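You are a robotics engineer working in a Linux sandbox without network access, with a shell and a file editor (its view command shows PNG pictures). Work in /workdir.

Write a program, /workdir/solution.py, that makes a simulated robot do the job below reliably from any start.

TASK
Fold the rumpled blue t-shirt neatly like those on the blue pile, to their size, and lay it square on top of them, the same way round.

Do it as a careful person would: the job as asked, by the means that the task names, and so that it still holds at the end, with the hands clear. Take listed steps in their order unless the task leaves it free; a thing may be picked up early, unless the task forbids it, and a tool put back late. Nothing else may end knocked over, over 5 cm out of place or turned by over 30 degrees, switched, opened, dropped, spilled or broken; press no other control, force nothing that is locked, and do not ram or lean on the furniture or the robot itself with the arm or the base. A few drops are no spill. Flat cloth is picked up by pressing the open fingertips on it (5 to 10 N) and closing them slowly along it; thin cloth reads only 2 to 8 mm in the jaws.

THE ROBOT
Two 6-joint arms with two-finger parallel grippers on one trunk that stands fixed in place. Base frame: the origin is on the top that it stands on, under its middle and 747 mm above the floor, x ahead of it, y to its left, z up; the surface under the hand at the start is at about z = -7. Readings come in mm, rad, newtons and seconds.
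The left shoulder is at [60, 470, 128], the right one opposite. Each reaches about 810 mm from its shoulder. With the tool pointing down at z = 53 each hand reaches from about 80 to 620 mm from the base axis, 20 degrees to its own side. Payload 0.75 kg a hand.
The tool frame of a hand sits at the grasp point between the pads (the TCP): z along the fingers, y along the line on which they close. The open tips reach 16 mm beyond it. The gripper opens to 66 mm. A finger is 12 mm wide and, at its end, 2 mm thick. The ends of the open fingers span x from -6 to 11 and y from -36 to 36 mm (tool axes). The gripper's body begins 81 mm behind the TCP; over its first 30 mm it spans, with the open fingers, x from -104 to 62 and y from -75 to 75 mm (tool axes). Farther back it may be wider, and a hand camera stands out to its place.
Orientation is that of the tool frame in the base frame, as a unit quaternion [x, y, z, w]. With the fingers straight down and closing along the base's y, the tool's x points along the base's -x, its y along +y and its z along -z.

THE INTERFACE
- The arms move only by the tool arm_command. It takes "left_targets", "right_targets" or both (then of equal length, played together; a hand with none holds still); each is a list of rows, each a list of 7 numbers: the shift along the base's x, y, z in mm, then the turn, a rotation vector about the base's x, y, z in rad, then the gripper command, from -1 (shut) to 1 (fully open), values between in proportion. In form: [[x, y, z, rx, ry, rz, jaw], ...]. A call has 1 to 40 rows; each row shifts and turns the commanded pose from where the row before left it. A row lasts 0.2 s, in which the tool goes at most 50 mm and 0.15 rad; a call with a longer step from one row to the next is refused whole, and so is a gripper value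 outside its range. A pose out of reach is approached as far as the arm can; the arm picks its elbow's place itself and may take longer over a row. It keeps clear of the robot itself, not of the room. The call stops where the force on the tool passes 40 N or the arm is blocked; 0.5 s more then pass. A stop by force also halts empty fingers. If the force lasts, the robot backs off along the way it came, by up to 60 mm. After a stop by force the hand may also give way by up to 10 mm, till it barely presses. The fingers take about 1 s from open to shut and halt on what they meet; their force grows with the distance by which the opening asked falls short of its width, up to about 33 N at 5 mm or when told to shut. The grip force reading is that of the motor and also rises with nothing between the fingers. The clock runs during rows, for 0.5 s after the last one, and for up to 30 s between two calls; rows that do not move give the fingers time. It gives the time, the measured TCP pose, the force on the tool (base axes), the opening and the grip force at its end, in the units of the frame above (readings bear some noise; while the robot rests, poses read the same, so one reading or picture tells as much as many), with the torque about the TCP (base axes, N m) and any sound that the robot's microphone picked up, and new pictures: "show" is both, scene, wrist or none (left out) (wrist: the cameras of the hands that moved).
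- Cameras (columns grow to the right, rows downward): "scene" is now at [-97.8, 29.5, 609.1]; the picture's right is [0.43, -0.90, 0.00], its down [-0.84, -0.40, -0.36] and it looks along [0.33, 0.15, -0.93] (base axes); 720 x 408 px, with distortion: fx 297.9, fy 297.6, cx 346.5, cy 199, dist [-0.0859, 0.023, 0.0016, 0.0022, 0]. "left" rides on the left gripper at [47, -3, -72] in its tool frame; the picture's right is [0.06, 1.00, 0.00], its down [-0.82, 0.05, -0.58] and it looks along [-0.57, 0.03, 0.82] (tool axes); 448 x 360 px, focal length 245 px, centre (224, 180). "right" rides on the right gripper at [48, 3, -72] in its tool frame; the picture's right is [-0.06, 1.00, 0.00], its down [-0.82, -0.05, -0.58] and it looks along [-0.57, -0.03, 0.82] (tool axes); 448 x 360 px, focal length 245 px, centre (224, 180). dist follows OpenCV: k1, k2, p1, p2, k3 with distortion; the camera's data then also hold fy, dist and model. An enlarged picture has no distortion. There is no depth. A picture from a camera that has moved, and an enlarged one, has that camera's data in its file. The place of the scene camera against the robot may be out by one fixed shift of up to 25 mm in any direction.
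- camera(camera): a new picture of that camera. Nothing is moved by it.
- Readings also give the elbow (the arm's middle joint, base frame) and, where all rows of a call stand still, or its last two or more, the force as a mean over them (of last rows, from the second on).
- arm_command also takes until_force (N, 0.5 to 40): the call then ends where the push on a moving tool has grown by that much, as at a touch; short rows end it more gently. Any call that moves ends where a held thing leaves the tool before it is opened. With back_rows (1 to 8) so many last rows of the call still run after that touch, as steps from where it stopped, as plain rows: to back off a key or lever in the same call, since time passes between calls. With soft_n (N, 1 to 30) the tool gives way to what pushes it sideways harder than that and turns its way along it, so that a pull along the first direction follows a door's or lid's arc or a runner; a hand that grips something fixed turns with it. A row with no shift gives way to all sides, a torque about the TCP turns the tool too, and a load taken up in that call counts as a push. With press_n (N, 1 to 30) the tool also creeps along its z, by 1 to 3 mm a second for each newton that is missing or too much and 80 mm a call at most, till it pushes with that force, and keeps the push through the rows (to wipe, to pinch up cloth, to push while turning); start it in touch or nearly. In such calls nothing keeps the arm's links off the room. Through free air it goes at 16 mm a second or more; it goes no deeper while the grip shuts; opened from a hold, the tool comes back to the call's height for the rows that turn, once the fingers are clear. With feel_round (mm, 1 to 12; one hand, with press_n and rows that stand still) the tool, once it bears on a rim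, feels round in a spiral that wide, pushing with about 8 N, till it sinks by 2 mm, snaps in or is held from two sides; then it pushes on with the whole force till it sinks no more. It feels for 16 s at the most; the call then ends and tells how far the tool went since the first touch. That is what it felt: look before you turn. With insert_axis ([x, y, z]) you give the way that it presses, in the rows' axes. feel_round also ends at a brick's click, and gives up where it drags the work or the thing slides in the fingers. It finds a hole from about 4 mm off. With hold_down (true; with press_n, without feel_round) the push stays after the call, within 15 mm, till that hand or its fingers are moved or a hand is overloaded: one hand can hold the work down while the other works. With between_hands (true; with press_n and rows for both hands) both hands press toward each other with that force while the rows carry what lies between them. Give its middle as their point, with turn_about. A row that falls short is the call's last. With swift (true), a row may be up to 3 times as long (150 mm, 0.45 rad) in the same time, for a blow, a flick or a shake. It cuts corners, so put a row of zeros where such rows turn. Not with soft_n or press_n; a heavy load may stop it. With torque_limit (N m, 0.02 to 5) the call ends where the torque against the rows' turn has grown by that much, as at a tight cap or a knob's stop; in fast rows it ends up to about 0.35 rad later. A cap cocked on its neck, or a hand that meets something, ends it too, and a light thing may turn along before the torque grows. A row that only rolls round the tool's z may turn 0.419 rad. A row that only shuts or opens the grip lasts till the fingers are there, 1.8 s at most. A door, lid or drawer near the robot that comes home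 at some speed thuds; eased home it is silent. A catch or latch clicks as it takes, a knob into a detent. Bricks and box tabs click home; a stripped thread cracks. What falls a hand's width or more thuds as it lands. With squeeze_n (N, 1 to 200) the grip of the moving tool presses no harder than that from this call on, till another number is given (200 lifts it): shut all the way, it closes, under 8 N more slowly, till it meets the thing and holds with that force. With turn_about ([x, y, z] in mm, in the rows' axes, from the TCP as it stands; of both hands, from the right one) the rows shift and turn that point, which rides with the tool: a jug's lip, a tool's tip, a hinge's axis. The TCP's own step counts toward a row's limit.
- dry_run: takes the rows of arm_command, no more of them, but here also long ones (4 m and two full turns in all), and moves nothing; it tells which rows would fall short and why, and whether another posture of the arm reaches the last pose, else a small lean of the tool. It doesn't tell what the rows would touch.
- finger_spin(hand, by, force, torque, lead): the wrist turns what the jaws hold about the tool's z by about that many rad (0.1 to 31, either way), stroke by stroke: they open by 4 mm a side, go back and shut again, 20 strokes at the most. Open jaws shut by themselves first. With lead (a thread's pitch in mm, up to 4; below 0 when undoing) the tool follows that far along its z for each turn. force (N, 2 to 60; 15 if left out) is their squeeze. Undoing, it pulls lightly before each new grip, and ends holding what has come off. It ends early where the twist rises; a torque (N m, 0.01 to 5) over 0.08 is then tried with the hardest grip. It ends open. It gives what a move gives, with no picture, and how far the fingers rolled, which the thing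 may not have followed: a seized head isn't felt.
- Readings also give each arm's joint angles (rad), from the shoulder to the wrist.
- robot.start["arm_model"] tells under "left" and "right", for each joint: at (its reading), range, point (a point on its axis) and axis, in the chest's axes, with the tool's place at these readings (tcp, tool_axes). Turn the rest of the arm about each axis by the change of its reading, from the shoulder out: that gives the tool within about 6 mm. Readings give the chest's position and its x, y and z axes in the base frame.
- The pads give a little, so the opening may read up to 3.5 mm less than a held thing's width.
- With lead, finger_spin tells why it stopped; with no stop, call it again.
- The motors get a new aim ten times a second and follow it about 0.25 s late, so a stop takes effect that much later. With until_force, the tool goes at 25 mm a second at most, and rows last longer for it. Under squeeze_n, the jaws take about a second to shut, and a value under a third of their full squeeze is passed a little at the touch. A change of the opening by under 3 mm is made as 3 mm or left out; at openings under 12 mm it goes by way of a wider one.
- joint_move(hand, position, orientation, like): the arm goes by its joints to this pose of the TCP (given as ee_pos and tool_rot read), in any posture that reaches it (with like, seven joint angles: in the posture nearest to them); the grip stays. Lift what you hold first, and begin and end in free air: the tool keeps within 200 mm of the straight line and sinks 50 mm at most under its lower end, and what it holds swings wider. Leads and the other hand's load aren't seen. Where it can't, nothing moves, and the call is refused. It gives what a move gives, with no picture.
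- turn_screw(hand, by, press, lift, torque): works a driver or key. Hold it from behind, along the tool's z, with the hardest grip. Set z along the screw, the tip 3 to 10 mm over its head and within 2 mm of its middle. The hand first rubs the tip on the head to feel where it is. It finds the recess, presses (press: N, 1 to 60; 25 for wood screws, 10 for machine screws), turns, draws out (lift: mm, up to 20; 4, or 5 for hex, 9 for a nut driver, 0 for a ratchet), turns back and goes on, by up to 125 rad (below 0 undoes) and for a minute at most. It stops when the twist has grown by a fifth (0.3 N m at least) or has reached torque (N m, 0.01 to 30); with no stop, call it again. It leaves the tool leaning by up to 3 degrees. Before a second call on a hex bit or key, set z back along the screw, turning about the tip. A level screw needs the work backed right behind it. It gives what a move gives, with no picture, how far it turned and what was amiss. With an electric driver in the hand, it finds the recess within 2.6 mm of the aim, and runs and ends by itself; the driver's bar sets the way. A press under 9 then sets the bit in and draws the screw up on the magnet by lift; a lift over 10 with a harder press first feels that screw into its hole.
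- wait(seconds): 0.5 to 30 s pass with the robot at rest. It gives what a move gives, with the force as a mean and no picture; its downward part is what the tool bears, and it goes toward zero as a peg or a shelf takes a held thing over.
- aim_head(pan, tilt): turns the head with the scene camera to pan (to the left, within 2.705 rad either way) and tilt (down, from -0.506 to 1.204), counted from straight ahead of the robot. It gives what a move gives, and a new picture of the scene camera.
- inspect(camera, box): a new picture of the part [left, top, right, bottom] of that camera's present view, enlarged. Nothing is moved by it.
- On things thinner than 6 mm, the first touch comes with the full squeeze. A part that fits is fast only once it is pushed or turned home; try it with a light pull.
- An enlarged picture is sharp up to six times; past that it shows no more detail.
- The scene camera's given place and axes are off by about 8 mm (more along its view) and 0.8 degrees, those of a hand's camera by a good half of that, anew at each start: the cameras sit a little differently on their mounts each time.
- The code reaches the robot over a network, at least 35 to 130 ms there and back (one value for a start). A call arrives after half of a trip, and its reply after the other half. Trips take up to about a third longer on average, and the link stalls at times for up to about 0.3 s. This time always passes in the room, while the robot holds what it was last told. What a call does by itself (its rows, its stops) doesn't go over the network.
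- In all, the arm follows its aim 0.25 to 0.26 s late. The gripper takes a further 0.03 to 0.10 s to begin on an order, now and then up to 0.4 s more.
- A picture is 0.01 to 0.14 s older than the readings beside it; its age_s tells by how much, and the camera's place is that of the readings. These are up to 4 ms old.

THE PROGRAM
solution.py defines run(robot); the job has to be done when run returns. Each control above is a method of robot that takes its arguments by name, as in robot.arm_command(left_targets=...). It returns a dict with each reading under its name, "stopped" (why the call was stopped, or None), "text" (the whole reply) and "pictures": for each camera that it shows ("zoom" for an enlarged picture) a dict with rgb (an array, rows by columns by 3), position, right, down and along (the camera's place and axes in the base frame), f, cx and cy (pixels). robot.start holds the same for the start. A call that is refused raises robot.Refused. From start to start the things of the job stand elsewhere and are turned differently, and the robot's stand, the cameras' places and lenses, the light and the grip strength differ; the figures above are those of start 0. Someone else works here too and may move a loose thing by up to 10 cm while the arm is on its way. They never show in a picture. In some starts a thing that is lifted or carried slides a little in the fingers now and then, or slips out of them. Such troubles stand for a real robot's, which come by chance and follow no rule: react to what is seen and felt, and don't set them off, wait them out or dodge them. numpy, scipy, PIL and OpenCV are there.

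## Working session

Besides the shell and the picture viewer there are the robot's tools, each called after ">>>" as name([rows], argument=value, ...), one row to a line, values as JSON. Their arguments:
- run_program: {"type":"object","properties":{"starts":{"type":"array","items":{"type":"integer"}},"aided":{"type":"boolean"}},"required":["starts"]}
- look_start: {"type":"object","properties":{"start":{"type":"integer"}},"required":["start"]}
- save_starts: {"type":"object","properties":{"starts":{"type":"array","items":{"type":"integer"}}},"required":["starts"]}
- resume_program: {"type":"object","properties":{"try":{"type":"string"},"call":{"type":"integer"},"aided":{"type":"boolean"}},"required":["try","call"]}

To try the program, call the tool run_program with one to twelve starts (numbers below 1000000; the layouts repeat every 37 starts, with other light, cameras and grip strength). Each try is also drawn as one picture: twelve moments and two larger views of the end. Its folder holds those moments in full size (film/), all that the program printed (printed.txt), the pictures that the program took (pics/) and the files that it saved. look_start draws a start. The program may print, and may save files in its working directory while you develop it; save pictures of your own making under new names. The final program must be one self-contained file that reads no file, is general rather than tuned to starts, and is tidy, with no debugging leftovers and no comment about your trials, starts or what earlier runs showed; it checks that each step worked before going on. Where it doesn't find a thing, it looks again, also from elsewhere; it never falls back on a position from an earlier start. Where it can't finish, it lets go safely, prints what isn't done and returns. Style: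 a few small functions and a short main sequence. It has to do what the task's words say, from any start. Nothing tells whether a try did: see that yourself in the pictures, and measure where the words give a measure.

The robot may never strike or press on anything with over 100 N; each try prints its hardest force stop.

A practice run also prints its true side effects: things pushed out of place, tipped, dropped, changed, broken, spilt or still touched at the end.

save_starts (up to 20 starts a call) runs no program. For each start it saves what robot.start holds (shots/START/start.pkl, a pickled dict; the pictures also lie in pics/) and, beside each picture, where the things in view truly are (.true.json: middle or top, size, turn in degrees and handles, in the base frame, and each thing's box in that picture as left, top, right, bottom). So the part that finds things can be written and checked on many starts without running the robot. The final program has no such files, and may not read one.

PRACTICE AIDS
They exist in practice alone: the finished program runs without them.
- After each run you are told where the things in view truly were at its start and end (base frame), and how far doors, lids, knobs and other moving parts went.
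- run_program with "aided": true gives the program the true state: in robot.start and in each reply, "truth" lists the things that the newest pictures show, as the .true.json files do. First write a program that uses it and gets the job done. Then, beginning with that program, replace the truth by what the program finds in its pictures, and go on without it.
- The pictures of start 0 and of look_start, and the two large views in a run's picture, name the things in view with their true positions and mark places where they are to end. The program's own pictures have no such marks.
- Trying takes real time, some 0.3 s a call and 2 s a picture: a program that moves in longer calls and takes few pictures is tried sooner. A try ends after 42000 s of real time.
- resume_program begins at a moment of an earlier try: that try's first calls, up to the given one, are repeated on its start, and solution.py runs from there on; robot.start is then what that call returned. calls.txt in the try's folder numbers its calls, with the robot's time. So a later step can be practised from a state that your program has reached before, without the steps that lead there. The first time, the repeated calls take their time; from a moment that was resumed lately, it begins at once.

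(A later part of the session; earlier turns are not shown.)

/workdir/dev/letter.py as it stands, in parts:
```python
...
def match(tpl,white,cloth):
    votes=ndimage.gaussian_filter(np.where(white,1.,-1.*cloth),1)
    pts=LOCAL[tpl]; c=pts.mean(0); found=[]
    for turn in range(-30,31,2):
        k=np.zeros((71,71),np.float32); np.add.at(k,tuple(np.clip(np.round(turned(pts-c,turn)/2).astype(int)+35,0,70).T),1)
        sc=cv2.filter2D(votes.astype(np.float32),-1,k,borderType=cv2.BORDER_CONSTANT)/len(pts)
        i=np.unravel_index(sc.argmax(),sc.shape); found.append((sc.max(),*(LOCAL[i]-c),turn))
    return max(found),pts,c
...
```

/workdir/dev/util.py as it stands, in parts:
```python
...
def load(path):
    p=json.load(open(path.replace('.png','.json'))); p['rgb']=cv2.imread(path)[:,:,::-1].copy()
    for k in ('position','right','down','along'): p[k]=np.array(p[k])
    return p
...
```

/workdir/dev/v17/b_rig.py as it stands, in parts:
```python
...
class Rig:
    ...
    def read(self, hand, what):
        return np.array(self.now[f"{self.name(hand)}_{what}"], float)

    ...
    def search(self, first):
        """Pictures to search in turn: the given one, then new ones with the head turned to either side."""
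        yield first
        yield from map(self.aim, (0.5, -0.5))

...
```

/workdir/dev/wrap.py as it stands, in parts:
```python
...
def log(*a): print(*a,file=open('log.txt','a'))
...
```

```bash
cd /workdir && cat src/e_fold.py src/z_main.py; cat dev/j4.py dev/mk.py dev/wrap.py
```

```text
# ---------------------------------------------------------------- folding and stacking

SHOULDERS = 62  # how far below its collar the folded shirt is carried
FREE = np.array([240, 20])  # where both wrists have the most play


class Folded:
    """The partly folded shirt, in a frame that is turned with it: its outline and its bounds."""

    def __init__(self, rig, thick):
        _, mask = shirt_view(rig, thick)
        points, edge = GRID[mask], outline(mask)
        _, size, tilt = cv2.minAreaRect(edge.astype(np.float32))
        self.fill = area(mask) / np.prod(size)
        if self.fill > 0.84:
            turn = wrap(tilt, 90)
        else:
            turns = np.r_[-30:30:0.5]
            ahead = edge @ unit(turns)
            turn = turns[np.exp(-((ahead - np.percentile(ahead, 92, axis=0)) / 5) ** 2).sum(0).argmax()]
        self.turn, self.points, self.edge = turn, turned(points, -turn), turned(edge, -turn)
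        (self.near, self.right), (self.far, self.left) = np.percentile(self.points, [1, 99], axis=0) + [[-2], [2]]
        self.right = self.edge[:, 1].min()

    def checked(self, *size):
        """Make sure that it is a neat rectangle of about this width and length."""
        if self.fill < 0.82 or np.abs(np.subtract(size, [self.far - self.near, self.left - self.right])).max() > 22:
            raise Setback("a fold did not come out neat")
        return self

    def place(self, x, y):
        return turned([x, y], self.turn)

    def sides(self, y):
        """Where the near and the far side lie around a y."""
        return np.percentile(self.points[np.abs(self.points[:, 1] - y) < 35, 0], [1, 99]) + [-2, 2]

    def corners(self, end, depth):
        """Points near the far and the near corner of the left (1) or the right (-1) end, so far in from that end."""
        near, far = self.sides(self.left - 30 if end > 0 else self.right + 55)
        return np.array([[x, end * (max(end * self.edge[np.abs(self.edge[:, 0] - x) < 5, 1]) - depth)]
                         for x in (far - 15, near + 17)])

    def gripped(self, grips):
        return turned([grips[h][0] for h in HANDS], -self.turn)

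    def sighted(self, rig, guess):
        """How far the collar end has been drawn; dark places are the arms and count neither way."""
        end = self.points[self.points[:, 1] < self.right + 150]
        around = self.place(*(guess + [end[:, 0].mean(), self.right])) + 170 * unit(np.r_[0:360:45]).T
        view = sample(rig.look(at_height(around, 0)), at_height(GRID, rig.table + 6))
        cloth, red = blueness(view) > rig.blue, np.nan_to_num(view[..., 0])
        votes = np.where(cloth, 1.0, -1.0 * (red > 0.5 * np.percentile(red[red > 0], 80)))
        votes *= (turned(GRID, -self.turn)[..., 1] < self.right + guess[1] + 65) & (rig.room(GRID) > 5)
        shifts = guess + np.mgrid[-45:46:3, -45:46:3].reshape(2, -1).T
        cells = (turned(end + shifts[:, None], self.turn) - ORIGIN) / CELL
        scores = ndimage.map_coordinates(votes, cells.T, order=1).sum(0)
        return shifts[np.argmax(scores - 0.03 * length(shifts - guess) ** 2)]


def carried(grips, shifts, heights, lean=0, toward=0):
    """The stage with the hands shifted from their grips, and their fingers leaning toward a direction."""
    shifts, heights = np.broadcast_to(shifts, (2, 2)), np.broadcast_to(heights, 2)
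    return {h: ([*(grips[h][0] + v), z], grips[h][1], lean * unit(toward - grips[h][1])[1])
            for h, v, z in zip(HANDS, shifts, heights)}


def fold_side(rig):
    """Fold the near side in, by its sleeve and its corner of the hem, to the width of the pile."""
    shirt = Folded(rig, 8)
    tips = np.array([shirt.edge[np.argmax(shirt.edge @ [-1, 1])] - [0, 16],
                     shirt.edge[np.argmax(shirt.edge @ [-1, -0.4])] + [4, 2]])
    grips = rig.pinch({h: nip(rig, h, shirt.place(*tip), shirt.turn + 180) for h, tip in zip(HANDS, tips)}, EDGE)
    tips = shirt.gripped(grips)
    droop = np.clip(tips[1, 1] - (shirt.right + NECK[1] - SLEEVE[1] - 5), 0, 25)
    grips[R] = grips[R][0] - shirt.place(0, droop), grips[R][1] + 0.4 * droop
    widths = rig.pile.width - np.array([25, 14])
    back = np.clip(28 - rig.room(shirt.place(shirt.far, -100)), 0, 30)
    ways = 2 * ([shirt.sides(y)[1] - x for x, y in tips] - widths) - [35, 38]

    def stage(part):
        return carried(grips, np.outer(part * ways - back, unit(shirt.turn)),
                       rig.table + 14 + (15 + 0.3 * ways) * np.sin(np.pi * part), 30 * part, shirt.turn + 180)
    rig.move(stage(0), step=15)
    rig.move(*map(stage, np.linspace(0.2, 1, 5)), step=25)
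    now = Folded(rig, 8)
    ways += np.clip(2 * ([np.ptp(now.sides(y)) for y in (now.left - 30, now.right + 100)] - widths), 0, 60)
    rig.move(stage(1), step=15)
    rig.release(HANDS)
    rig.park()
    return Folded(rig, 10).checked(rig.pile.width - 18, NECK[1] - 8)


def fold_half(rig, strip):
    """Draw the strip within reach of both hands and fold its hem up, to the length of the pile."""
    rig.pitch[R] = 30
    grips = rig.pinch({h: (p, rig.stance(h, p, [strip.turn]), strip.turn - 90)
                       for h, p in zip(HANDS, turned(strip.corners(1, 4), strip.turn))}, EDGE)
    short = np.clip(2 * rig.pile.length - NECK[1] + 32, 50, SHOULDERS - 2)
    across, along = [strip.sides(strip.right + short).mean(), strip.right + short] - strip.gripped(grips).mean(0)
    draw = min(rig.pile.side - 30, 70) - strip.place(strip.near, strip.right + rig.pile.length)[1]
    shift = np.array([-10, max(draw, 0)])

    def stage(y, z, x=0):
        return carried(grips, strip.place(*(shift + [across + x, y])), rig.table + z)
    rig.move(carried(grips, strip.place(0, -45), rig.table + 110), stage(-60, 150, 10), step=25)
    rig.pitch[R] = 12
    rig.move(stage(0.52 * along, 150, 15), stage(0.68 * along, 135, 20), step=25)
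    shift = strip.sighted(rig, shift)
    rig.pitch[R] = 30
    rig.move(stage(0.82 * along, 100), stage(0.95 * along, 45), step=25)
    rig.settle(stage(along, 26))
    rig.release(HANDS, dict.fromkeys(HANDS, [*strip.place(0, -38), 3]))
    rig.park()
    return Folded(rig, 16).checked(rig.pile.width - 15, rig.pile.length - 2)


class Packet:
    """The folded shirt, carried by both sides near its collar.

    Facing is the direction in which its collar would point if it lay face down, and depth is the distance
    from the hands to its fold.
    """

    def __init__(self, rig, shirt):
        near, far = shirt.sides(shirt.right + SHOULDERS + 10)
        self.rig, self.pile, self.place = rig, rig.pile, shirt.place((near + far) / 2, shirt.right + SHOULDERS)
        self.width, self.depth, self.facing = far - near, shirt.left - shirt.right - SHOULDERS, shirt.turn - 90
        self.swing = wrap(self.pile.collar + 180 - self.facing)
        self.sense = np.sign(self.swing)
        self.twist = {L: 0, R: 180 - 180 * self.sense}

    def outward(self, hand):
        return self.facing + 90 * self.sense * OUT[hand]

    def grips(self, place, span):
        points = {h: place + span / 2 * unit(self.outward(h)) for h in HANDS}
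        return {h: (p, np.clip(self.facing + self.twist[h], *(bearing(h, p) + np.r_[-158, 166])), self.outward(h) + 180)
                for h, p in points.items()}

    def stage(self, place, z, lean, span=None):
        """The hands part only a little in each move, so that the soft joints do not tear the shirt out of them."""
        span = span or min(self.width - 42, self.rig.span() + 7)
        out = self.grips(place, span)[R][0] - SHOULDER[R][:2]
        place = place - out * max(1 - (838 - 0.39 * z) / length(out), 0)
        return {h: ([*point, z], heading, *(lean * unit(inward - heading)[::-1]))
                for h, (point, heading, inward) in self.grips(place, span).items()}

    def lift(self):
        """Pick it up, going toward its fold till it hangs free, and swing it into line with the pile."""
        self.rig.pitch = {L: 20, R: 0}
        self.rig.pinch(self.grips(self.place, self.width - 35), ALL_LAYERS)
        span = self.rig.span() - 8
        way = [self.stage(self.place - back * unit(self.facing), self.rig.table + z, lean, span)
               for back, z, lean in ((30, 80, 10), (70, 190, 15))]
        for _ in range(2):
            self.facing += self.swing / 2
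            way.append(self.stage(FREE, self.pile.top + self.depth + 30, 25, span))
        self.rig.move(*way, step=30)

    def turn_over(self):
        """With the fingers leaning at each other, half a turn of both hands brings them round to the front."""
        way = []
        for part in (0, 1, 1, 1, 1):
            self.twist = {h: self.twist[h] - 45 * part * self.sense * OUT[h] for h in HANDS}
            way.append(self.stage(FREE, self.pile.top + self.depth + 30, 50, self.rig.span()))
        self.rig.move(*way)
        self.rig.leeway = 12
        if min(self.rig.read(h, "finger_gap") for h in HANDS) < 3.3:
            raise Setback("some layers slipped out of the fingers")

    def lay(self):
        """Set its fold down on the pile and lay the rest down from there, a little short of its place."""
        def above(back, z):
            place = self.place - back * (self.depth * unit(self.pile.collar) + 8 * unit(self.outward(L)))
            return self.stage(place, self.pile.top + z * self.depth, 45)
        self.place = self.pile.middle + ((self.depth - SHOULDERS) / 2 - 22) * unit(self.pile.collar)
        self.rig.move(above(1.0, 1.22), step=25)
        self.rig.move(above(1.0, 0.93), step=12)
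        self.rig.move(above(0.7, 0.82), above(0.45, 0.63), above(0.22, 0.38), step=20)
        self.rig.settle(above(0, 0.14))

    def align(self):
        """Draw it into place by its lettering. It is only pulled, as pushing would crease it."""
        for part in (0.5, 0.7, 1):
            offset = self.pile.offset(self.rig, self.pile.view(self.rig, 24))
            if offset is None:
                break
            short = (self.depth + SHOULDERS - self.pile.length) / 2 - 2 - offset[0]
            self.place = self.place + max(part * short, -4) * unit(self.pile.collar)
            self.rig.settle(self.stage(self.place, self.pile.top + 26, 45, self.rig.span()))

    def let_go(self):
        """Slip the fingers out sideways."""
        self.rig.grip(HANDS, 32)
        self.rig.shift({h: [*(32 * unit(self.outward(h))), rise] for h, rise in zip(HANDS, (20, 30))}, step=12)
        self.rig.shift(dict.fromkeys(HANDS, [0, 0, 45]))
        self.rig.leeway = 0

    def stroke(self, ahead, span, spread, shift=(0, 0)):
        """Press it down on both sides, so far ahead of the pile's middle, to spread it out and to shift it.

        The right arm presses harder than the left, and gets the shorter stroke.
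        """
        rig, shift = self.rig, turned(np.subtract(shift, [0, 0.3 * spread]), self.pile.collar)
        place = self.pile.middle + ahead * unit(self.pile.collar) - shift
        rig.opening = dict.fromkeys(HANDS, 12)
        rig.move(self.stage(place, self.pile.top + 75, 38, span))
        rig.settle(self.stage(place, self.pile.top + 28, 38, span))
        rig.touch(HANDS, 12, 2)
        rig.play({h: [[*(spread * unit(self.outward(h)) + shift) / 4, 0, 0, 0, 0]] * 4 for h in HANDS},
                 press_n=2, insert_axis=[0, 0, -1])
        rig.shift(dict.fromkeys(HANDS, [0, 0, 70]))
        rig.move(self.stage(self.place + 20 * unit(self.outward(R)), self.pile.top + 85, 38, 220))

    def tidy(self):
        """Stroke it smooth, and draw the end that is more out of place square; it is never pushed together."""
        self.stroke(48, 92, 19)
        for ahead, spread in ((70, 12), (60, 4), (60, 3), (60, 3), (60, 3)):
            (fold, collar), _ = self.pile.top_shirt(self.rig)
            if spread > 10 or abs(collar[1]) > max(abs(fold[1]), 9) or collar[0] < -13:
                self.stroke(ahead, 114, spread, np.clip(-collar - [5, 0], [0, -22], 22))
            elif abs(fold[1]) > 9 or fold[0] > 13:
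                self.stroke(-65, 100, spread, np.clip(-fold + [5, 0], -22, [0, 22]))
            else:
                break


def stack(rig, shirt):
    """Turn the folded shirt over and lay it square on the pile."""
    rig.pile = Pile(rig, rig.pile.top)
    packet = Packet(rig, shirt)
    packet.lift()
    packet.turn_over()
    packet.lay()
    packet.align()
    packet.let_go()
    packet.tidy()
    rig.park()
    for fault in rig.pile.top_shirt(rig)[1]:
        raise Setback(f"the folded shirt {fault}")


# ---------------------------------------------------------------- the job

ATTEMPTS = 8
PATIENCE = 1000  # seconds after which no new attempt is begun


def run(robot):
    rig = Rig(robot)
    for _ in range(ATTEMPTS):
        try:
            if rig.pile is None:
                survey(rig)
            open_out(rig)
            strip = fold_side(rig)
            stack(rig, fold_half(rig, strip))
            return print("The shirt lies folded on the pile.")
        except (Setback, robot.Refused) as trouble:
            print(f"Setback: {trouble}.")
        if rig.now["time"] > PATIENCE:
            break
    try:
        rig.clear()
    except (Setback, robot.Refused) as trouble:
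        print(f"The hands could not be cleared: {trouble}.")
    print("Not done: the shirt does not lie neatly folded on the pile.")
STEPS=7
def job(rig):
    for k in range(4):
        try:
            if rig.pile is None: survey(rig)
            open_out(rig)
            log('== fold_side'); s=fold_side(rig)
            log('== fold_half'); p=fold_half(rig,s)
            log('== stack'); stack(rig,p)
            log('FULL',_last.get('full')); return log('DONE')
        except Setback as e:
            log('SETBACK',e)
            if rig.now['time']>120: return
# usage: mk.py dev/jN.py [run call]  -> solution.py = src/[a-y]_*.py + dev/wrap.py + job (+ saved survey state for resuming)
import sys,glob,zlib,base64
s=''.join(open(f).read() for f in sorted(glob.glob('src/[a-y]_*.py')))+open('dev/wrap.py').read()+open(sys.argv[1]).read()
if len(sys.argv)>2:
    import re
    st={}
    for run,n in zip(sys.argv[2::2],sys.argv[3::2]):
        t=float(re.search(r'#%s t([\d.]+)'%n,open(f'runs/{run}/log.txt').read())[1])
        st[t]=(base64.b64encode(zlib.compress(open(f'runs/{run}/state.pkl','rb').read())),int(n))
    print(list(st)); s+='\nSTATE=%r\n'%st
compile(s,'s','exec'); open('solution.py','w').write(s)


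# ================================================================ DEV ONLY
import time as _time, sys as _sys, traceback as _tb, pickle as _pk
_T0=_time.time(); _N=[0]
def log(*a): print(*a,file=open('log.txt','a'))
def _where():
    f=_sys._getframe(2); n=[]
    while f and f.f_code.co_name not in('run','job'):
        if f.f_code.co_name[0] not in '_<': n.append(f.f_code.co_name)
        f=f.f_back
    return '.'.join([x for x in n[::-1] if x!='follow'][-3:])
def _state(s,hands=()):
    r=s.now; t=[t for t in r.get('truth') or [] if 'own_corners' in t]
    I=lambda v:str(np.round(v).astype(int).tolist()).replace(' ','')
    return ' '.join([f"#{_N[0]} t{r['time']} r{_time.time()-_T0:.0f} {(r['stopped'] or '')[:80]}"]+[f"|{h[0]} {I(s.tip(h))} h{s.heading(h):.0f} t{np.degrees(np.arccos(np.clip(-s.rot(h).apply([0,0,1])[2],-1,1))):.0f} F{I(s.read(h,'force')*s.mirror)} g{s.read(h,'finger_gap')}" for h in hands]+[' T'+I(np.array(t[0]['own_corners']+[t[0]['neck']])*s.mirror) if t else ''])
class _Count:
    def __init__(s,r): s._r=r
    def __getattr__(s,k):
        v=getattr(s._r,k)
        if k in('start','Refused'): return v
        def f(**kw): _N[0]+=1; r=v(**kw); _last['truth']=r.get('truth'); return r
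        return f
_play=Rig.play
def _p(s,rows,**o):
    t0=s.now['time']; _play(s,rows,**o); log(_where(),_state(s,rows))
    n=len(list(rows.values())[0])
    if s.now['time']-t0<.2*n+.2: log('SHORT',_N[0],n,__import__('re').findall(r'row \d+: ([^;]*; short by [\d.]*)',s.now['text'])[:1])
    t=[t for t in s.now.get('truth') or [] if 'yaw' in t and 'folded' in t['name'] and 'own_corners' not in t]
    if t:
        t=max(t,key=lambda t:t['centre'][2]); p=np.r_[t['centre'],t['yaw']]
        if p[2]>38: _top[1]=dict(centre=list(map(float,t['centre'])),yaw=float(t['yaw']))
        if p[2]>38 and abs(p-_top.setdefault(0,p)).max()>2: log('PILE MOVED',_N[0],_where(),p-_top[0]); _top[0]=p
_top={}
Rig.play=_p
def _save(name,im): cv2.imwrite(f'v{_N[0]:03d}_{name}.png',np.ascontiguousarray(np.nan_to_num(im).clip(0,255).astype(np.uint8)[:,:,::-1]))
_last={}
def _px(p): return (int(CELLS[1]-1-round((p[1]-ORIGIN[1])/CELL)),int(CELLS[0]-1-round((p[0]-ORIGIN[0])/CELL)))
def _flush(): cv2.imwrite(_last['name'],_last['im'][70:410,110:570,::-1])
_sv=shirt_view
def shirt_view(rig,*a,**k):
    view,mask=_sv(rig,*a,**k); im=np.ascontiguousarray(np.nan_to_num(view).astype(np.uint8)[::-1,::-1])
    np.savez_compressed(f'm{_N[0]:03d}.npz',mask=mask,view=np.nan_to_num(view).astype(np.uint8))
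    for x in range(-100,600,100):
        for y in range(-500,400,100): cv2.drawMarker(im,_px((x,y)),(255,255,0) if x*y else (255,255,255),0,3)
    _last.update(im=im,name=f'v{_N[0]:03d}_top.png'); _flush(); return view,mask
def mark(pts,col=(255,0,255)):
    for p in np.reshape(pts,(-1,2)): cv2.circle(_last['im'],_px(p),1,col,-1)
    _flush()
_press=Rig.press
def _pr(s,places,opening,*a,**k):
    if 'im' in _last:
        for h,(p,hd,*_) in places.items():
            d=unit(hd+90)*opening/2; cv2.line(_last['im'],_px(p-d),_px(p+d),(255,0,0) if h==R else (0,255,0),1)
        _flush()
    return _press(s,places,opening,*a,**k)
Rig.press=_pr
_init=Shirt.__init__
def _i(s,*a,**k):
    _init(s,*a,**k); log('shirt',round(s.match,2),s.pose.round(),round(s.misfit,1),'up' if s.face_up else 'down',s.area)
    for p in s.pose[:2]+turned(RIM[::2],s.pose[2]): cv2.circle(_last['im'],_px(p),0,(255,0,255),-1)
    _flush()
Shirt.__init__=_i
_nh=next_hold
def next_hold(rig,shirt,m):
    r=_nh(rig,shirt,m); log('HOLD spots',[shirt.spot(rig.tip(h)[:2]).round().tolist() for h in HANDS],'->',r and (r[0].tolist(),list(r[1]))); return r
_fi=Folded.__init__
def _f(s,*a,**k):
    _fi(s,*a,**k); s.neck=_neck(a[0]); log('FOLDED turn',round(s.turn,1),'near,far,right,left',np.round([s.near,s.far,s.right,s.left]),'size',round(s.far-s.near),round(s.left-s.right),round(s.fill,2))
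Folded.__init__=_f
def wr(rig,tag=''):
    for h in HANDS: _save(f'w{h[0]}',rig.robot.camera(camera=rig.name(h))['pictures'][rig.name(h)]['rgb'])
def peek(rig):
    P=rig.pile; t=np.linspace(-150,150,240); g=at_height(P.middle+turned(np.stack(np.meshgrid(t,t,indexing='ij'),-1),P.collar),P.top+20)
    if _last.get('t')!=rig.now['time']: rig.look(g[::239,::239])
    im=np.ascontiguousarray(np.nan_to_num(sample(_last['cam'],g)).astype(np.uint8)); cv2.rectangle(im,(44,28),(196,212),(255,0,0),1); _save('wp',im)
_si=Folded.sighted
def _neck(rig):
    t=[t for t in rig.now.get('truth') or [] if 'own_corners' in t]
    return (np.array(t[0]['neck'])*rig.mirror)[:2] if t else None
_lk=Rig.look
def _l(s,*a): _last.update(cam=_lk(s,*a),t=s.now['time']); return _last['cam']
Rig.look=_l
def _s(s,rig,g):
    r=_si(s,rig,g); (x,y),hh,n=s.place((s.near+s.far)/2,s.right+g[1]),170,260
    t=np.linspace(hh,-hh,n); im=np.nan_to_num(sample(_last['cam'],at_height(np.stack(np.meshgrid(x+t,y+t,indexing='ij'),-1),rig.table+6))); im=np.ascontiguousarray(im.astype(np.uint8))
    cv2.polylines(im,[np.int32((hh-(turned(s.edge+r,s.turn)-[x,y]))[:,::-1]*n/2/hh)],True,(255,0,0),1); _save('ws',im)
    tr=None if s.neck is None or _neck(rig) is None else turned(_neck(rig)-s.neck,-s.turn)
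    log('SIGHT',(r-g).round(),'err',tr is not None and (r-tr).round())
    return r
Folded.sighted=_s
def _true(rig):
    T=_last.get('truth') or []; s=[t for t in T if 'own_corners' in t]; p=_top.get(1)
    if s and p:
        s=s[0]; a=p['yaw']+90; a+=180*(abs(wrap(a*rig.mirror[1]-rig.pile.collar))>90)
        f=lambda v:(turned(np.array(v)[...,:2]-p['centre'][:2],-a)*[1,rig.mirror[1]]).round().astype(int).tolist()
        log('TRUEP c',f(s['centre']),'corners',f(s['corners']),'neck',f(s['neck']),'mid/top',s['centre'][2]-p['centre'][2]-10,s['top_z']-p['centre'][2]-10,'open',s.get('lies_open')); _last['full']=s
_of=Pile.offset
def _o(s,*a):
    r=_of(s,*a); c=printed_blob(a[1],a[0].blue)[0]; sp=emblem(a[1],c|(length(GRID-s.middle)<80)); peek(a[0]); log('OFFSET',None if r is None else r.round(),'emblem',round(sp.sum()/len(s.emblem),2),sp.any() and turned(GRID[sp].mean(0)-s.emblem.mean(0),-s.collar).round(),'out',area(c&~s.bounds)); _true(a[0]); return r
Pile.offset=_o
_survey=survey
def survey(rig):
    _survey(rig); p=rig.pile
    log('survey',rig.mirror[1],np.round(rig.edge,2),'pile',p.middle.round(),round(p.collar,1),round(p.width),round(p.length),round(p.top,1),'table',round(rig.table,1))
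    _pk.dump({k:(dict(v.__dict__,shadow=np.packbits(v.shadow),bounds=np.packbits(v.bounds)) if k=='pile' else v) for k,v in rig.__dict__.items() if k not in('robot','now','scene','opening')},open('state.pkl','wb'))
def resumed(robot,state,n):
    import zlib,base64
    rig=Rig(robot); st=_pk.loads(zlib.decompress(base64.b64decode(state))); _N[0]=n
    p=Pile.__new__(Pile); p.__dict__=st['pile']; p.shadow=np.unpackbits(p.shadow)[:CELLS[0]*CELLS[1]].reshape(CELLS)>0; p.bounds=np.unpackbits(p.bounds).reshape(CELLS)>0 if hasattr(p,'bounds') else None; st['pile']=p; rig.__dict__.update(st)
    open('state.pkl','wb').write(zlib.decompress(base64.b64decode(state)))
    rig.aim(0.0); rig.opening={h:0 if rig.read(h,'finger_gap')<18 else float(rig.read(h,'finger_gap')) for h in HANDS}
    return rig
STATE=None
def run(robot):
    robot=_Count(robot)
    try:
        rig=resumed(robot,*STATE[min(STATE,key=lambda t:abs(t-robot.start['time']))]) if STATE else Rig(robot)
        job(rig)
    except Exception as e:
        log('FAILED',_tb.format_exc()[-700:] if not isinstance(e,Setback) else e)
_ts=Pile.top_shirt
def _t(s,rig):
    r=_ts(s,rig); log('TOP',r[0].round().astype(int).tolist(),r[1]); return r
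Pile.top_shirt=_t
```

```bash
cd /workdir && head -c 2500 runs/065_start254/log.txt; echo; head -8 runs/065_start254/calls.txt | cut -c1-400; ls runs/065_start254 runs/065_start254/pics | head -30; echo; tail -12 runs/065_start246/log.txt | cut -c1-260
```

```text
survey.park.move #1 t4.1 r2 stopped in row 14 (left hand): the arm was blocked; the commanded pose is now th |l [528,338,314] h-40 t11 F[5,-1,6] g39.9 |r [302,-480,239] h45 t1 F[1,-1,1] g39.9  T[[182,-235,-2],[231,-280,-1],[262,-309,3],[116,-185,-2],[234,-346,-1]]
survey.park.move #2 t4.9 r3  |l [528,337,314] h-40 t11 F[6,-1,4] g39.9 |r [302,-480,239] h45 t1 F[1,0,1] g39.9  T[[182,-235,-2],[231,-280,-1],[262,-309,3],[116,-185,-2],[234,-346,-1]]
SHORT 2 7 ['joint 3, 5 at its end (1 is at the shoulder); short by 40.0']
SETBACK an arm did not get to its place
survey.park.move #3 t5.7 r4  |l [528,337,314] h-40 t11 F[5,-1,4] g39.9 |r [304,-481,239] h45 t1 F[6,0,6] g39.9  T[[182,-235,-2],[231,-280,-1],[262,-309,3],[116,-185,-2],[234,-346,-1]]
SHORT 3 10 ['joint 3, 5 at its end (1 is at the shoulder); short by 2.0']
survey.park.move #4 t6.5 r4  |l [528,337,314] h-40 t11 F[6,-1,5] g39.9 |r [304,-481,239] h45 t1 F[7,-1,5] g39.9  T[[182,-235,-2],[231,-280,-1],[262,-309,3],[116,-185,-2],[234,-346,-1]]
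SHORT 4 8 ['joint 3, 5 at its end (1 is at the shoulder); short by 34.0']
survey.park.move #5 t7.3 r5  |l [528,337,314] h-40 t11 F[5,-1,4] g39.9 |r [303,-480,238] h45 t0 F[8,-1,4] g39.9  T[[182,-235,-2],[231,-280,-1],[262,-309,3],[116,-185,-2],[234,-346,-1]]
SHORT 5 7 ['joint 3, 5 at its end (1 is at the shoulder); short by 39.0']
survey.park.move #6 t8.1 r5  |l [528,337,314] h-40 t11 F[5,0,5] g39.9 |r [303,-480,238] h45 t0 F[8,-1,5] g39.9  T[[182,-235,-2],[231,-280,-1],[262,-309,3],[116,-185,-2],[234,-346,-1]]
SHORT 6 7 ['joint 3, 5 at its end (1 is at the shoulder); short by 39.0']
SETBACK an arm did not get to its place
survey.park.move #7 t8.9 r6  |l [528,337,314] h-40 t11 F[6,0,5] g39.9 |r [303,-480,238] h45 t0 F[7,-2,5] g39.9  T[[182,-235,-2],[231,-280,-1],[262,-309,3],[116,-185,-2],[234,-346,-1]]
SHORT 7 10 ['joint 3, 5 at its end (1 is at the shoulder); short by 2.0']
survey.park.move #8 t9.7 r7  |l [528,337,314] h-40 t11 F[6,-1,4] g39.9 |r [303,-480,238] h45 t0 F[8,-1,4] g39.9  T[[182,-235,-2],[231,-280,-1],[262,-309,3],[116,-185,-2],[234,-346,-1]]
SHORT 8 8 ['joint 3, 5 at its end (1 is at the shoulder); short by 34.0']
survey.park.move #9 t10.5 r7  |l [528,337,314] h-40 t11 F[6,-1,5] g39.9 |r [302,-480,239] h45 t0 F[7,-1,4] g39.9  T[[182,-235,-2],[231,-280,-1],[262,-309,3],[116,-185,-2],[234,-346,-1]]
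SHORT 9 7 ['joint 3, 5 at its end (1 is at the shoulder); short by 40.0']
survey.park.move #10 t11.3 r8  |l [528,337,314] h-40 t11 F[5,-1,5] g39.9 |r [302,-480,
1 4.1 s arm_command
2 4.9 s arm_command
3 5.7 s arm_command
4 6.5 s arm_command
5 7.3 s arm_command
6 8.1 s arm_command
7 8.9 s arm_command
8 9.7 s arm_command
runs/065_start254:
calls.txt
film
film.png
log.txt
pics
printed.txt
solution.py

runs/065_start254/pics:
000_left.json
000_left.png
000_right.json
000_right.png
000_scene.json
000_scene.png

open_out.lay_out.move #190 t356.0 r2657  |l [424,184,8] h-89 t31 F[-14,6,0] g2.5 |r [424,-293,3] h90 t31 F[-12,-3,0] g2.6  T[[110,-212,-1],[139,77,-2],[430,185,17],[429,-283,14],[401,-45,-1]]
shirt 0.95 [118. -54. 270.] 4.6 down 79708.0
HOLD spots [[-238.0, 306.0], [239.0, 306.0]] -> None
open_out.change_hold.shift #193 t358.1 r2674  |l [430,144,6] h-89 t31 F[-16,12,0] g2.5  T[[110,-213,-2],[142,79,-2],[435,145,16],[431,-284,13],[405,-56,-1]]
change_hold.release.grip #194 t359.3 r2681  |l [428,143,8] h-89 t31 F[-10,8,4] g24.7  T[[110,-213,-2],[142,79,-2],[440,158,18],[431,-284,13],[405,-56,-1]]
change_hold.release.move #195 t360.8 r2688  |l [453,143,79] h-90 t2 F[14,-9,0] g25.5  T[[110,-213,-2],[142,79,-2],[444,162,17],[431,-284,13],[405,-56,-1]]
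pinch.press.move #197 t364.7 r2706  |l [124,-206,82] h-49 t45 F[3,20,0] g39.5  T[[110,-213,-2],[142,79,-2],[444,162,17],[431,-284,13],[405,-56,-1]]
pinch.press.settle #198 t365.5 r2709  |l [124,-206,82] h-49 t45 F[2,20,0] g39.5  T[[110,-213,-2],[142,79,-2],[444,162,17],[431,-284,13],[405,-56,-1]]
SHORT 198 5 ["the arm would meet the robot's body; short by 15.0"]
pinch.press.settle #199 t366.3 r2713  |l [124,-206,82] h-49 t45 F[2,20,-1] g39.5  T[[110,-213,-2],[142,79,-2],[444,162,17],[431,-284,13],[405,-56,-1]]
SHORT 199 5 ["the arm would meet the robot's body; short by 14.0"]
SETBACK an arm did not get to its place
```

>>> save_starts(starts=[254])

```text
shots/254: start.pkl, pics/000_scene.true.json, pics/000_right.true.json, pics/000_left.true.json
```

```bash
cd /workdir && cat > tmp/s.py <<'E'
import pickle,glob,numpy as np
np.set_printoptions(precision=2,suppress=True,linewidth=200)
for f in sorted(glob.glob('shots/*/start.pkl'),key=lambda f:int(f.split('/')[1])):
    s=pickle.load(open(f,'rb'))
    print(f.split('/')[1],np.round(s['left_ee_pos']),np.round(s['right_ee_pos']),np.array(s['left_joint angles']),np.array(s['right_joint angles']))
print(s['arm_model']['left'])
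print(s['left_tool_rot'])
E
python3 tmp/s.py | tail -45 | cut -c1-1500; head -1 runs/0[56]*/log.txt | grep -c stopped
```

```text
0 [278. 369. 287.] [ 395. -470.  204.] [ 0.44 -0.37  0.    1.75 -0.    1.77  0.43] [ 0.   -0.07  0.    1.73 -0.    1.49 -0.  ]
1 [290.  13. 226.] [ 390. -346.  255.] [1.1  0.66 0.   0.58 0.   1.92 1.1 ] [ 0.36 -0.01  0.    1.5   0.    1.67  0.36]
2 [395. 470. 203.] [ 277. -411.  348.] [ 0.   -0.07  0.    1.73 -0.    1.49 -0.  ] [ 0.27 -0.36  0.    1.52  0.    1.98  0.26]
3 [396. 471. 267.] [ 284. -390.  272.] [-0.   -0.06  0.    1.51 -0.    1.7  -0.01] [ 0.34 -0.38  0.    1.81  0.    1.72  0.34]
4 [257. 374. 332.] [ 395. -470.  204.] [ 0.45 -0.4   0.    1.61  0.    1.93  0.45] [ 0.   -0.07  0.    1.73 -0.    1.49  0.  ]
5 [291.  -5. 223.] [ 334. -486.  347.] [1.12 0.81 0.   0.3  0.   2.03 1.11] [-0.06 -0.2   0.    1.38 -0.    1.97 -0.05]
6 [396. 470. 272.] [ 299. -339.  275.] [ 0.   -0.06  0.    1.49 -0.    1.72  0.  ] [ 0.5  -0.27  0.    1.7  -0.    1.72  0.5 ]
7 [343. 399. 336.] [ 396. -469.  204.] [ 0.25 -0.16  0.    1.38 -0.    1.93  0.25] [ 0.   -0.07  0.    1.73  0.    1.49  0.  ]
8 [396. 471. 248.] [ 350. -426.  253.] [-0.   -0.07  0.    1.58  0.    1.64 -0.  ] [ 0.15 -0.21  0.    1.71  0.    1.65  0.14]
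9 [303. 351. 356.] [ 396. -469.  204.] [ 0.46 -0.2   0.    1.35 -0.    2.    0.45] [ 0.   -0.07  0.    1.73  0.    1.49 -0.  ]
10 [396. 470. 204.] [ 284. -365.  317.] [ 0.   -0.07  0.    1.73 -0.    1.49  0.  ] [ 0.44 -0.32  0.    1.6  -0.    1.87  0.44]
11 [290.  -3. 222.] [ 351. -371.  315.] [1.12 0.83 0.   0.27 0.   2.06 1.11] [ 0.33 -0.13  0.    1.42  0.    1.85  0.33]
12 [397. 470. 302.] [ 250. -371.  306.] [-0.   -0.04  0.    1.37  0.    1.82 -0.  ] [ 0.48 -0.43  0.    1.73  0.    1.85  0.48]
13 [395. 470. 204.] [ 286. -373.  340.] [-0.   -0.07  0.    1.73  0.    1.49 -0.  ] [ 0.41 -0.3   0.    1.5  -0.    1.95  0.4 ]
14 [394. 470. 204.] [ 258. -330.  348.] [ 0.   -0.07  0.    1.73 -0.    1.49 -0.  ] [ 0.61 -0.31  0.    1.48  0.    1.97  0.61]
15 [356. 461. 325.] [ 396. -470.  204.] [ 0.03 -0.16  0.    1.42  0.    1.89  0.03] [ 0.   -0.07  0.    1.73 -0.    1.49 -0.  ]
16 [396. 470. 264.] [ 273. -427.  268.] [ 0.   -0.07  0.    1.53 -0.    1.69  0.  ] [ 0.19 -0.45  0.    1.88  0.    1.73  0.19]
17 [396. 470. 249.] [ 332. -441.  254.] [ 0.   -0.07  0.    1.58 -0.    1.64  0.  ] [ 0.1  -0.28  0.    1.78  0.    1.65  0.1 ]
18 [395. 471. 203.] [ 284. -368.  339.] [-0.   -0.07  0.    1.74  0.    1.49 -0.01] [ 0.43 -0.3   0.    1.51  0.    1.94  0.43]
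19 [290.  -1. 220.] [ 362. -432.  298.] [1.11 0.77 0.   0.4  0.   1.99 1.11] [ 0.13 -0.15  0.    1.51 -0.    1.8   0.12]
20 [396. 471. 253.] [ 324. -442.  257.] [-0.   -0.07  0.    1.57  0.    1.65 -0.  ] [ 0.11 -0.3   0.    1.79 -0.    1.66  0.11]
21 [351.  48. 218.] [ 396. -469.  214.] [0.97 0.65 0.   0.62 0.   1.89 0.97] [ 0.   -0.07  0.    1.7  -0.    1.52  0.  ]
22 [396. 470. 204.] [ 272. -318.  350.] [ 0.   -0.07  0.    1.73 -0.    1.49 -0.  ] [ 0.62 -0.24  0.    1.41  0.    1.98  0.62]
23 [397. 471. 282.] [ 288. -447.  287.] [-0.   -0.05  0.    1.45  0.    1.76 -0.  ] [ 0.1  -0.4   0.    1.77 -0.    1.78  0.1 ]
24 [396. 469. 259.] [ 327. -456.  264.] [ 0.   -0.07  0.    1.54 -0.    1.68 -0.  ] [ 0.05 -0.29  0.    1.76  0.    1.69  0.05]
25 [353.  29. 217.] [ 417. -319.  220.] [0.98 0.86 0.   0.23 0.   2.06 0.98] [0.4  0.1  0.   1.47 0.   1.58 0.4 ]
26 [290.  -1. 227.] [ 304. -356.  290.] [1.11 0.82 0.   0.28 0.   2.06 1.11] [ 0.44 -0.27  0.    1.66  0.    1.77  0.44]
27 [324. 465. 338.] [ 395. -469.  204.] [ 0.02 -0.25  0.    1.47 -0.    1.93  0.02] [ 0.   -0.07  0.    1.73  0.    1.49  0.  ]
28 [395. 470. 204.] [ 285. -307.  344.] [ 0.   -0.07  0.    1.73 -0.    1.49  0.  ] [ 0.63 -0.19  0.    1.39  0.    1.96  0.63]
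29 [396. 470. 261.] [ 409. -425.  265.] [ 0.   -0.07  0.    1.54 -0.    1.68  0.  ] [ 0.13 -0.01  0.    1.46 -0.    1.71  0.13]
30 [396. 470. 268.] [ 362. -442.  271.] [ 0.   -0.06  0.    1.51 -0.    1.7   0.  ] [ 0.09 -0.17  0.    1.62 -0.    1.71  0.09]
31 [397. 469. 292.] [ 336. -411.  296.] [ 0.   -0.05  0.    1.41 -0.    1.78  0.  ] [ 0.21 -0.23  0.    1.59  0.    1.79  0.21]
32 [396. 470. 261.] [ 353. -459.  266.] [ 0.   -0.07  0.    1.54 -0.    1.68  0.  ] [ 0.04 -0.21  0.    1.67 -0.    1.69  0.04]
33 [396. 470. 204.] [ 309. -465.  307.] [-0.   -0.07  0.    1.73  0.    1.49 -0.01] [ 0.02 -0.33  0.    1.64 -0.    1.84  0.03]
34 [396. 470. 250.] [ 291. -357.  257.] [ 0.   -0.07  0.    1.58 -0.    1.65  0.  ] [ 0.45 -0.33  0.    1.81 -0.    1.66  0.45]
35 [396. 470. 271.] [ 376. -419.  275.] [ 0.   -0.06  0.    1.5  -0.    1.72  0.  ] [ 0.16 -0.11  0.    1.54 -0.    1.72  0.16]
36 [396. 471. 243.] [ 315. -430.  248.] [-0.   -0.07  0.    1.6   0.    1.62 -0.  ] [ 0.15 -0.33  0.    1.84  0.    1.63  0.15]
254 [291.  -3. 218.] [ 318. -462.  280.] [1.12 0.87 0.   0.2  0.   2.1  1.11] [ 0.03 -0.31  0.    1.72 -0.    1.74  0.03]
{'at': [1.11701, 0.87232, 0.0, 0.20211, 0.00087, 2.09666, 1.11596], 'range': [[-3.05433, 3.05433], [-1.81514, 1.22173], [0.0, 0.0], [0.03491, 3.10669], [-3.05433, 3.05433], [-1.8326, 2.19911], [-3.05433, 3.05433]], 'point': [[60.0, 470.0, -48.0], [60.0, 470.0, 0.0], [60.0, 470.0, 0.0], [177.5, 229.1, 147.3], [254.6, 71.0, 242.6], [293.1, -8.0, 290.2], [291.7, -5.3, 185.5]], 'axis': [[0.0, 0.0, -1.0], [0.8988, 0.4383, 0.0], [0.0, 0.0, 0.0], [0.8988, 0.4383, 0.0], [-0.3854, 0.7904, -0.4762], [0.899, 0.438, -0.0008], [0.0136, -0.0262, 0.9996]], 'slides': [False, False, False, False, False, False, False], 'tcp': [290.5, -2.8, 90.5], 'tool_axes': [[-0.9999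, 0.0006, 0.0128], [0.0009, 0.9997, 0.0262], [-0.0128, 0.0262, -0.9996]]}
[0.0, 1.0, 0.013, -0.006]
1
```

View /workdir/runs/065_start254/pics/000_scene.png

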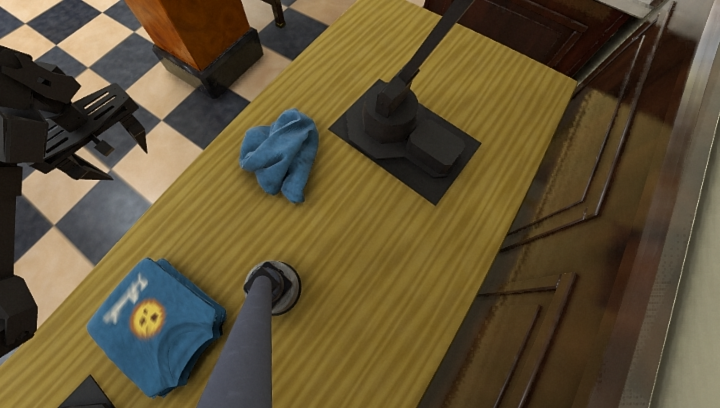

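```bash
cd /workdir && cat > dev/uf.py <<'E'
import sys,glob,re
for d in sorted(sum([glob.glob('runs/'+a) for a in sys.argv[1:]],[])):
    try: T=open(d+'/log.txt').read().split('\n')
    except: continue
    out=[];n=0
    for i,l in enumerate(T):
        m=re.search(r'#(\d+) t',l)
        if m: n=m[1]
        m=re.match(r'shirt ([\d.]+) \[\s*(\S+?)\.\s+(\S+?)\.\s+(\S+?)\.\] (\S+) (\w+) (\d+)',l)
        if m:
            h=T[i+1]; k='ok'
            if h.startswith('HOLD'):
                k='-' if h.endswith('None') else 'C' if "['right']" in h else 'P'
                if k=='-':
                    nx=next((x for x in T[i+2:i+6] if 'release.grip' in x),''); k='l' if '|l' in nx else 'r'
            out.append(f"{n}:{m[1][1:]}/{m[4]}{m[6][0]}/{int(m[7])//1000}>{k}")
        if l.startswith('SETBACK'): out.append('!'+l[8:30])
        if l.startswith('== fold_side'): break
    print(d[5:],' '.join(out))
E
python3 dev/uf.py '059_*' '061_*' '063_*' '064_*' '065_*'
```

```text
059_start74 36:.92/173d/41>r 63:.97/274u/80>l 89:.94/188u/59>P !the fingers did not ca
059_start75 35:.98/130u/70>C 46:.97/189d/97>P 58:.98/179u/86>P 70:.99/179d/85>ok
059_start81 33:.85/169d/34>r 60:.98/131d/64>C 71:.95/186u/91>P 82:.94/186d/87>ok
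059_start84 32:.97/133u/69>C 43:.96/187d/94>P 55:.94/180u/81>P 66:.97/178d/82>ok
059_start86 33:.96/125u/67>C 44:.96/183d/91>P 57:.96/177u/82>P 69:.96/174d/81>ok
059_start87 33:.97/135u/71>C 44:.96/189d/95>P 56:.96/180u/85>P 67:.97/182d/86>ok
059_start88 33:.85/228u/16>l 61:.98/123d/68>C 73:.96/178u/85>P 85:.96/178d/86>ok
059_start90 32:.98/272d/67>l 58:.96/131u/62>C 70:.97/186d/91>P 81:.98/183u/89>P 92:.92/181d/84>l 118:.93/149d/49>C 129:.86/174u/75>P 140:.84/173d/74>r !the shirt does not lie
059_start91 32:.96/136u/65>C 43:.96/190d/87>P 54:.97/183u/86>P 66:.97/186d/83>ok
059_start94 40:.97/130u/71>C 52:.97/192d/101>P 64:.97/181u/84>P 75:.92/184d/85>ok
059_start96 33:.96/128u/70>C 44:.96/184d/91>P 56:.96/178u/83>P 68:.96/181d/85>ok
059_start98 34:.88/131u/52>C 45:.94/184d/84>P 57:.93/181u/72>l 85:.91/45u/50>l !an arm did not get to 
061_start111 35:.97/193d/77>P 46:.96/181d/83>P 58:.98/181u/85>P 69:.98/182d/85>ok
061_start119 32:.96/140u/66>C 43:.96/191d/88>P 55:.97/188u/80>P 67:.97/187d/81>ok
061_start126 35:.95/202d/58>l 63:.93/200d/54>l 91:.89/207d/49>r 118:.98/132u/77>C 129:.89/179d/82>P 141:.85/172u/80>l 169:.87/294d/50>l 198:.73/16d/46>r !the shirt does not lie
061_start86 33:.96/125u/67>C 44:.97/183d/91>P 57:.95/173u/80>P 69:.96/174d/80>ok
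061_start87 33:.95/131u/72>C 44:.96/188d/95>P 55:.97/182u/84>P 67:.96/184d/82>ok
061_start94 34:.83/304u/16>l 67:.86/216u/33>l 94:.9/210d/55>r 121:.96/272d/75>l 151:.97/127d/52>r 179:.98/131u/65>C 190:.95/185d/91>P 202:.94/187u/86>P !the shirt does not lie
063_start123 34:.95/126u/68>C 45:.93/180d/85>P 57:.94/173u/78>P 69:.95/178d/73>ok
063_start124 34:.96/134u/69>C 45:.97/189d/97>P 56:.97/180u/82>P 67:.98/183d/82>ok
063_start148 34:.93/171d/29>r 60:.97/133d/72>C 71:.94/188u/86>P 83:.96/183d/84>ok
063_start150 34:.97/126u/67>C 45:.96/184d/90>P 57:.98/178u/84>P 69:.97/180d/87>ok
063_start156 32:.95/139u/74>C 43:.92/190d/88>P 55:.92/190u/76>l 83:.89/208d/47>r 96:.95/140u/65>C 107:.86/183d/71>P 120:.86/200u/63>r !the shirt does not lie
063_start163 33:.99/276d/75>l 62:.97/203d/56>r 81:.85/62d/36>l 110:.97/127u/73>C 121:.98/178d/89>P 132:.97/180u/88>P 144:.98/177d/85>ok
064_start186 34:.97/131u/74>C 45:.97/186d/93>P 57:.97/178u/83>P 68:.98/179d/85>ok
064_start187 33:.97/129u/69>C 44:.96/186d/90>P 56:.98/179u/85>P 67:.98/179d/87>ok
064_start188 33:.98/273d/70>l 61:.94/206d/53>r 74:.8/204d/37>l 101:.97/129u/71>C 112:.97/178d/88>P 123:.97/181u/82>P 135:.98/182d/85>ok
064_start189 51:.77/188d/57>l 80:.98/130u/69>C 91:.9/169d/62>P 103:.97/171u/73>P 114:.97/173d/78>ok
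064_start190 33:.97/134u/65>C 44:.94/191d/89>P 55:.98/187u/91>P 66:.98/187d/89>ok
064_start191 37:.96/131u/71>C 48:.95/186d/99>P 60:.97/184u/86>P 72:.96/184d/86>ok
064_start192 33:.89/160u/26>r 61:.98/130d/61>C 73:.94/183u/87>P 84:.97/180d/81>ok
064_start193 32:.95/137u/66>C 43:.95/191d/87>P 55:.96/185u/80>P 67:.97/184d/81>ok
064_start195 33:.99/274d/71>l 62:.97/192u/73>P !the fingers did not ca
064_start196 33:.97/132u/74>C 44:.96/187d/91>P 56:.96/182u/78>P 68:.95/184d/80>ok
064_start197 32:.92/123u/64>C 43:.93/184d/83>P 55:.85/195u/77>r 68:.93/123u/48>C 79:.79/183u/58>l !the shirt slipped out 
064_start198 33:.95/133u/72>C 44:.97/189d/94>P 55:.98/183u/85>P 66:.97/183d/84>ok
065_start236 33:.97/265d/62>l 62:.85/220d/21>l 90:.92/200d/57>r 103:.97/126u/69>C 114:.94/182d/85>P 126:.95/179u/81>P 138:.94/180d/78>ok
065_start238 33:.97/129u/74>C 44:.96/187d/90>P 55:.97/182u/86>P 66:.98/183d/85>ok
065_start241 34:.93/132u/63>C 47:.94/189d/86>P 59:.95/185u/80>P 70:.97/184d/79>ok
065_start245 32:.95/136u/67>C 43:.96/195d/94>P 54:.96/185u/87>P 66:.97/186d/87>ok
065_start246 36:.81/240u/31>l 65:.95/48u/68>r 91:.97/268d/74>l 119:.93/204d/48>r 138:.8/295d/28>r 164:.98/49d/70>r 190:.95/270d/79>l !an arm did not get to 
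065_start248 33:.98/133u/71>C 44:.96/189d/91>P 56:.95/182u/77>P 67:.96/181d/78>ok
065_start249 31:.97/194d/79>P 42:.97/181d/81>P 54:.98/178u/84>P 65:.97/180d/84>ok
065_start251 32:.98/270d/65>l 61:.97/314d/21>l 88:.95/203d/52>r 101:.97/132u/71>C 113:.94/179d/81>P 124:.95/180u/79>P 136:.96/181d/80>ok
065_start252 34:.86/299d/23>l 62:.9/298d/43>l 89:.94/205d/52>r 107:.76/69d/30>l 135:.94/213d/44>l 162:.92/205d/44>r 195:.99/128u/69>C !the shirt does not lie
065_start254 !an arm did not get to  !an arm did not get to  !an arm did not get to  !an arm did not get to 
065_start255 33:.97/134u/67>C 44:.96/189d/95>P 56:.97/184u/85>P 67:.98/186d/87>ok
065_start258 33:.97/268d/64>l 61:.96/196u/79>P 82:.87/179d/82>l 110:.96/48d/56>l 138:.87/55u/48>r 165:.98/270d/72>l 202:.92/207d/48>r !the shirt does not lie
```

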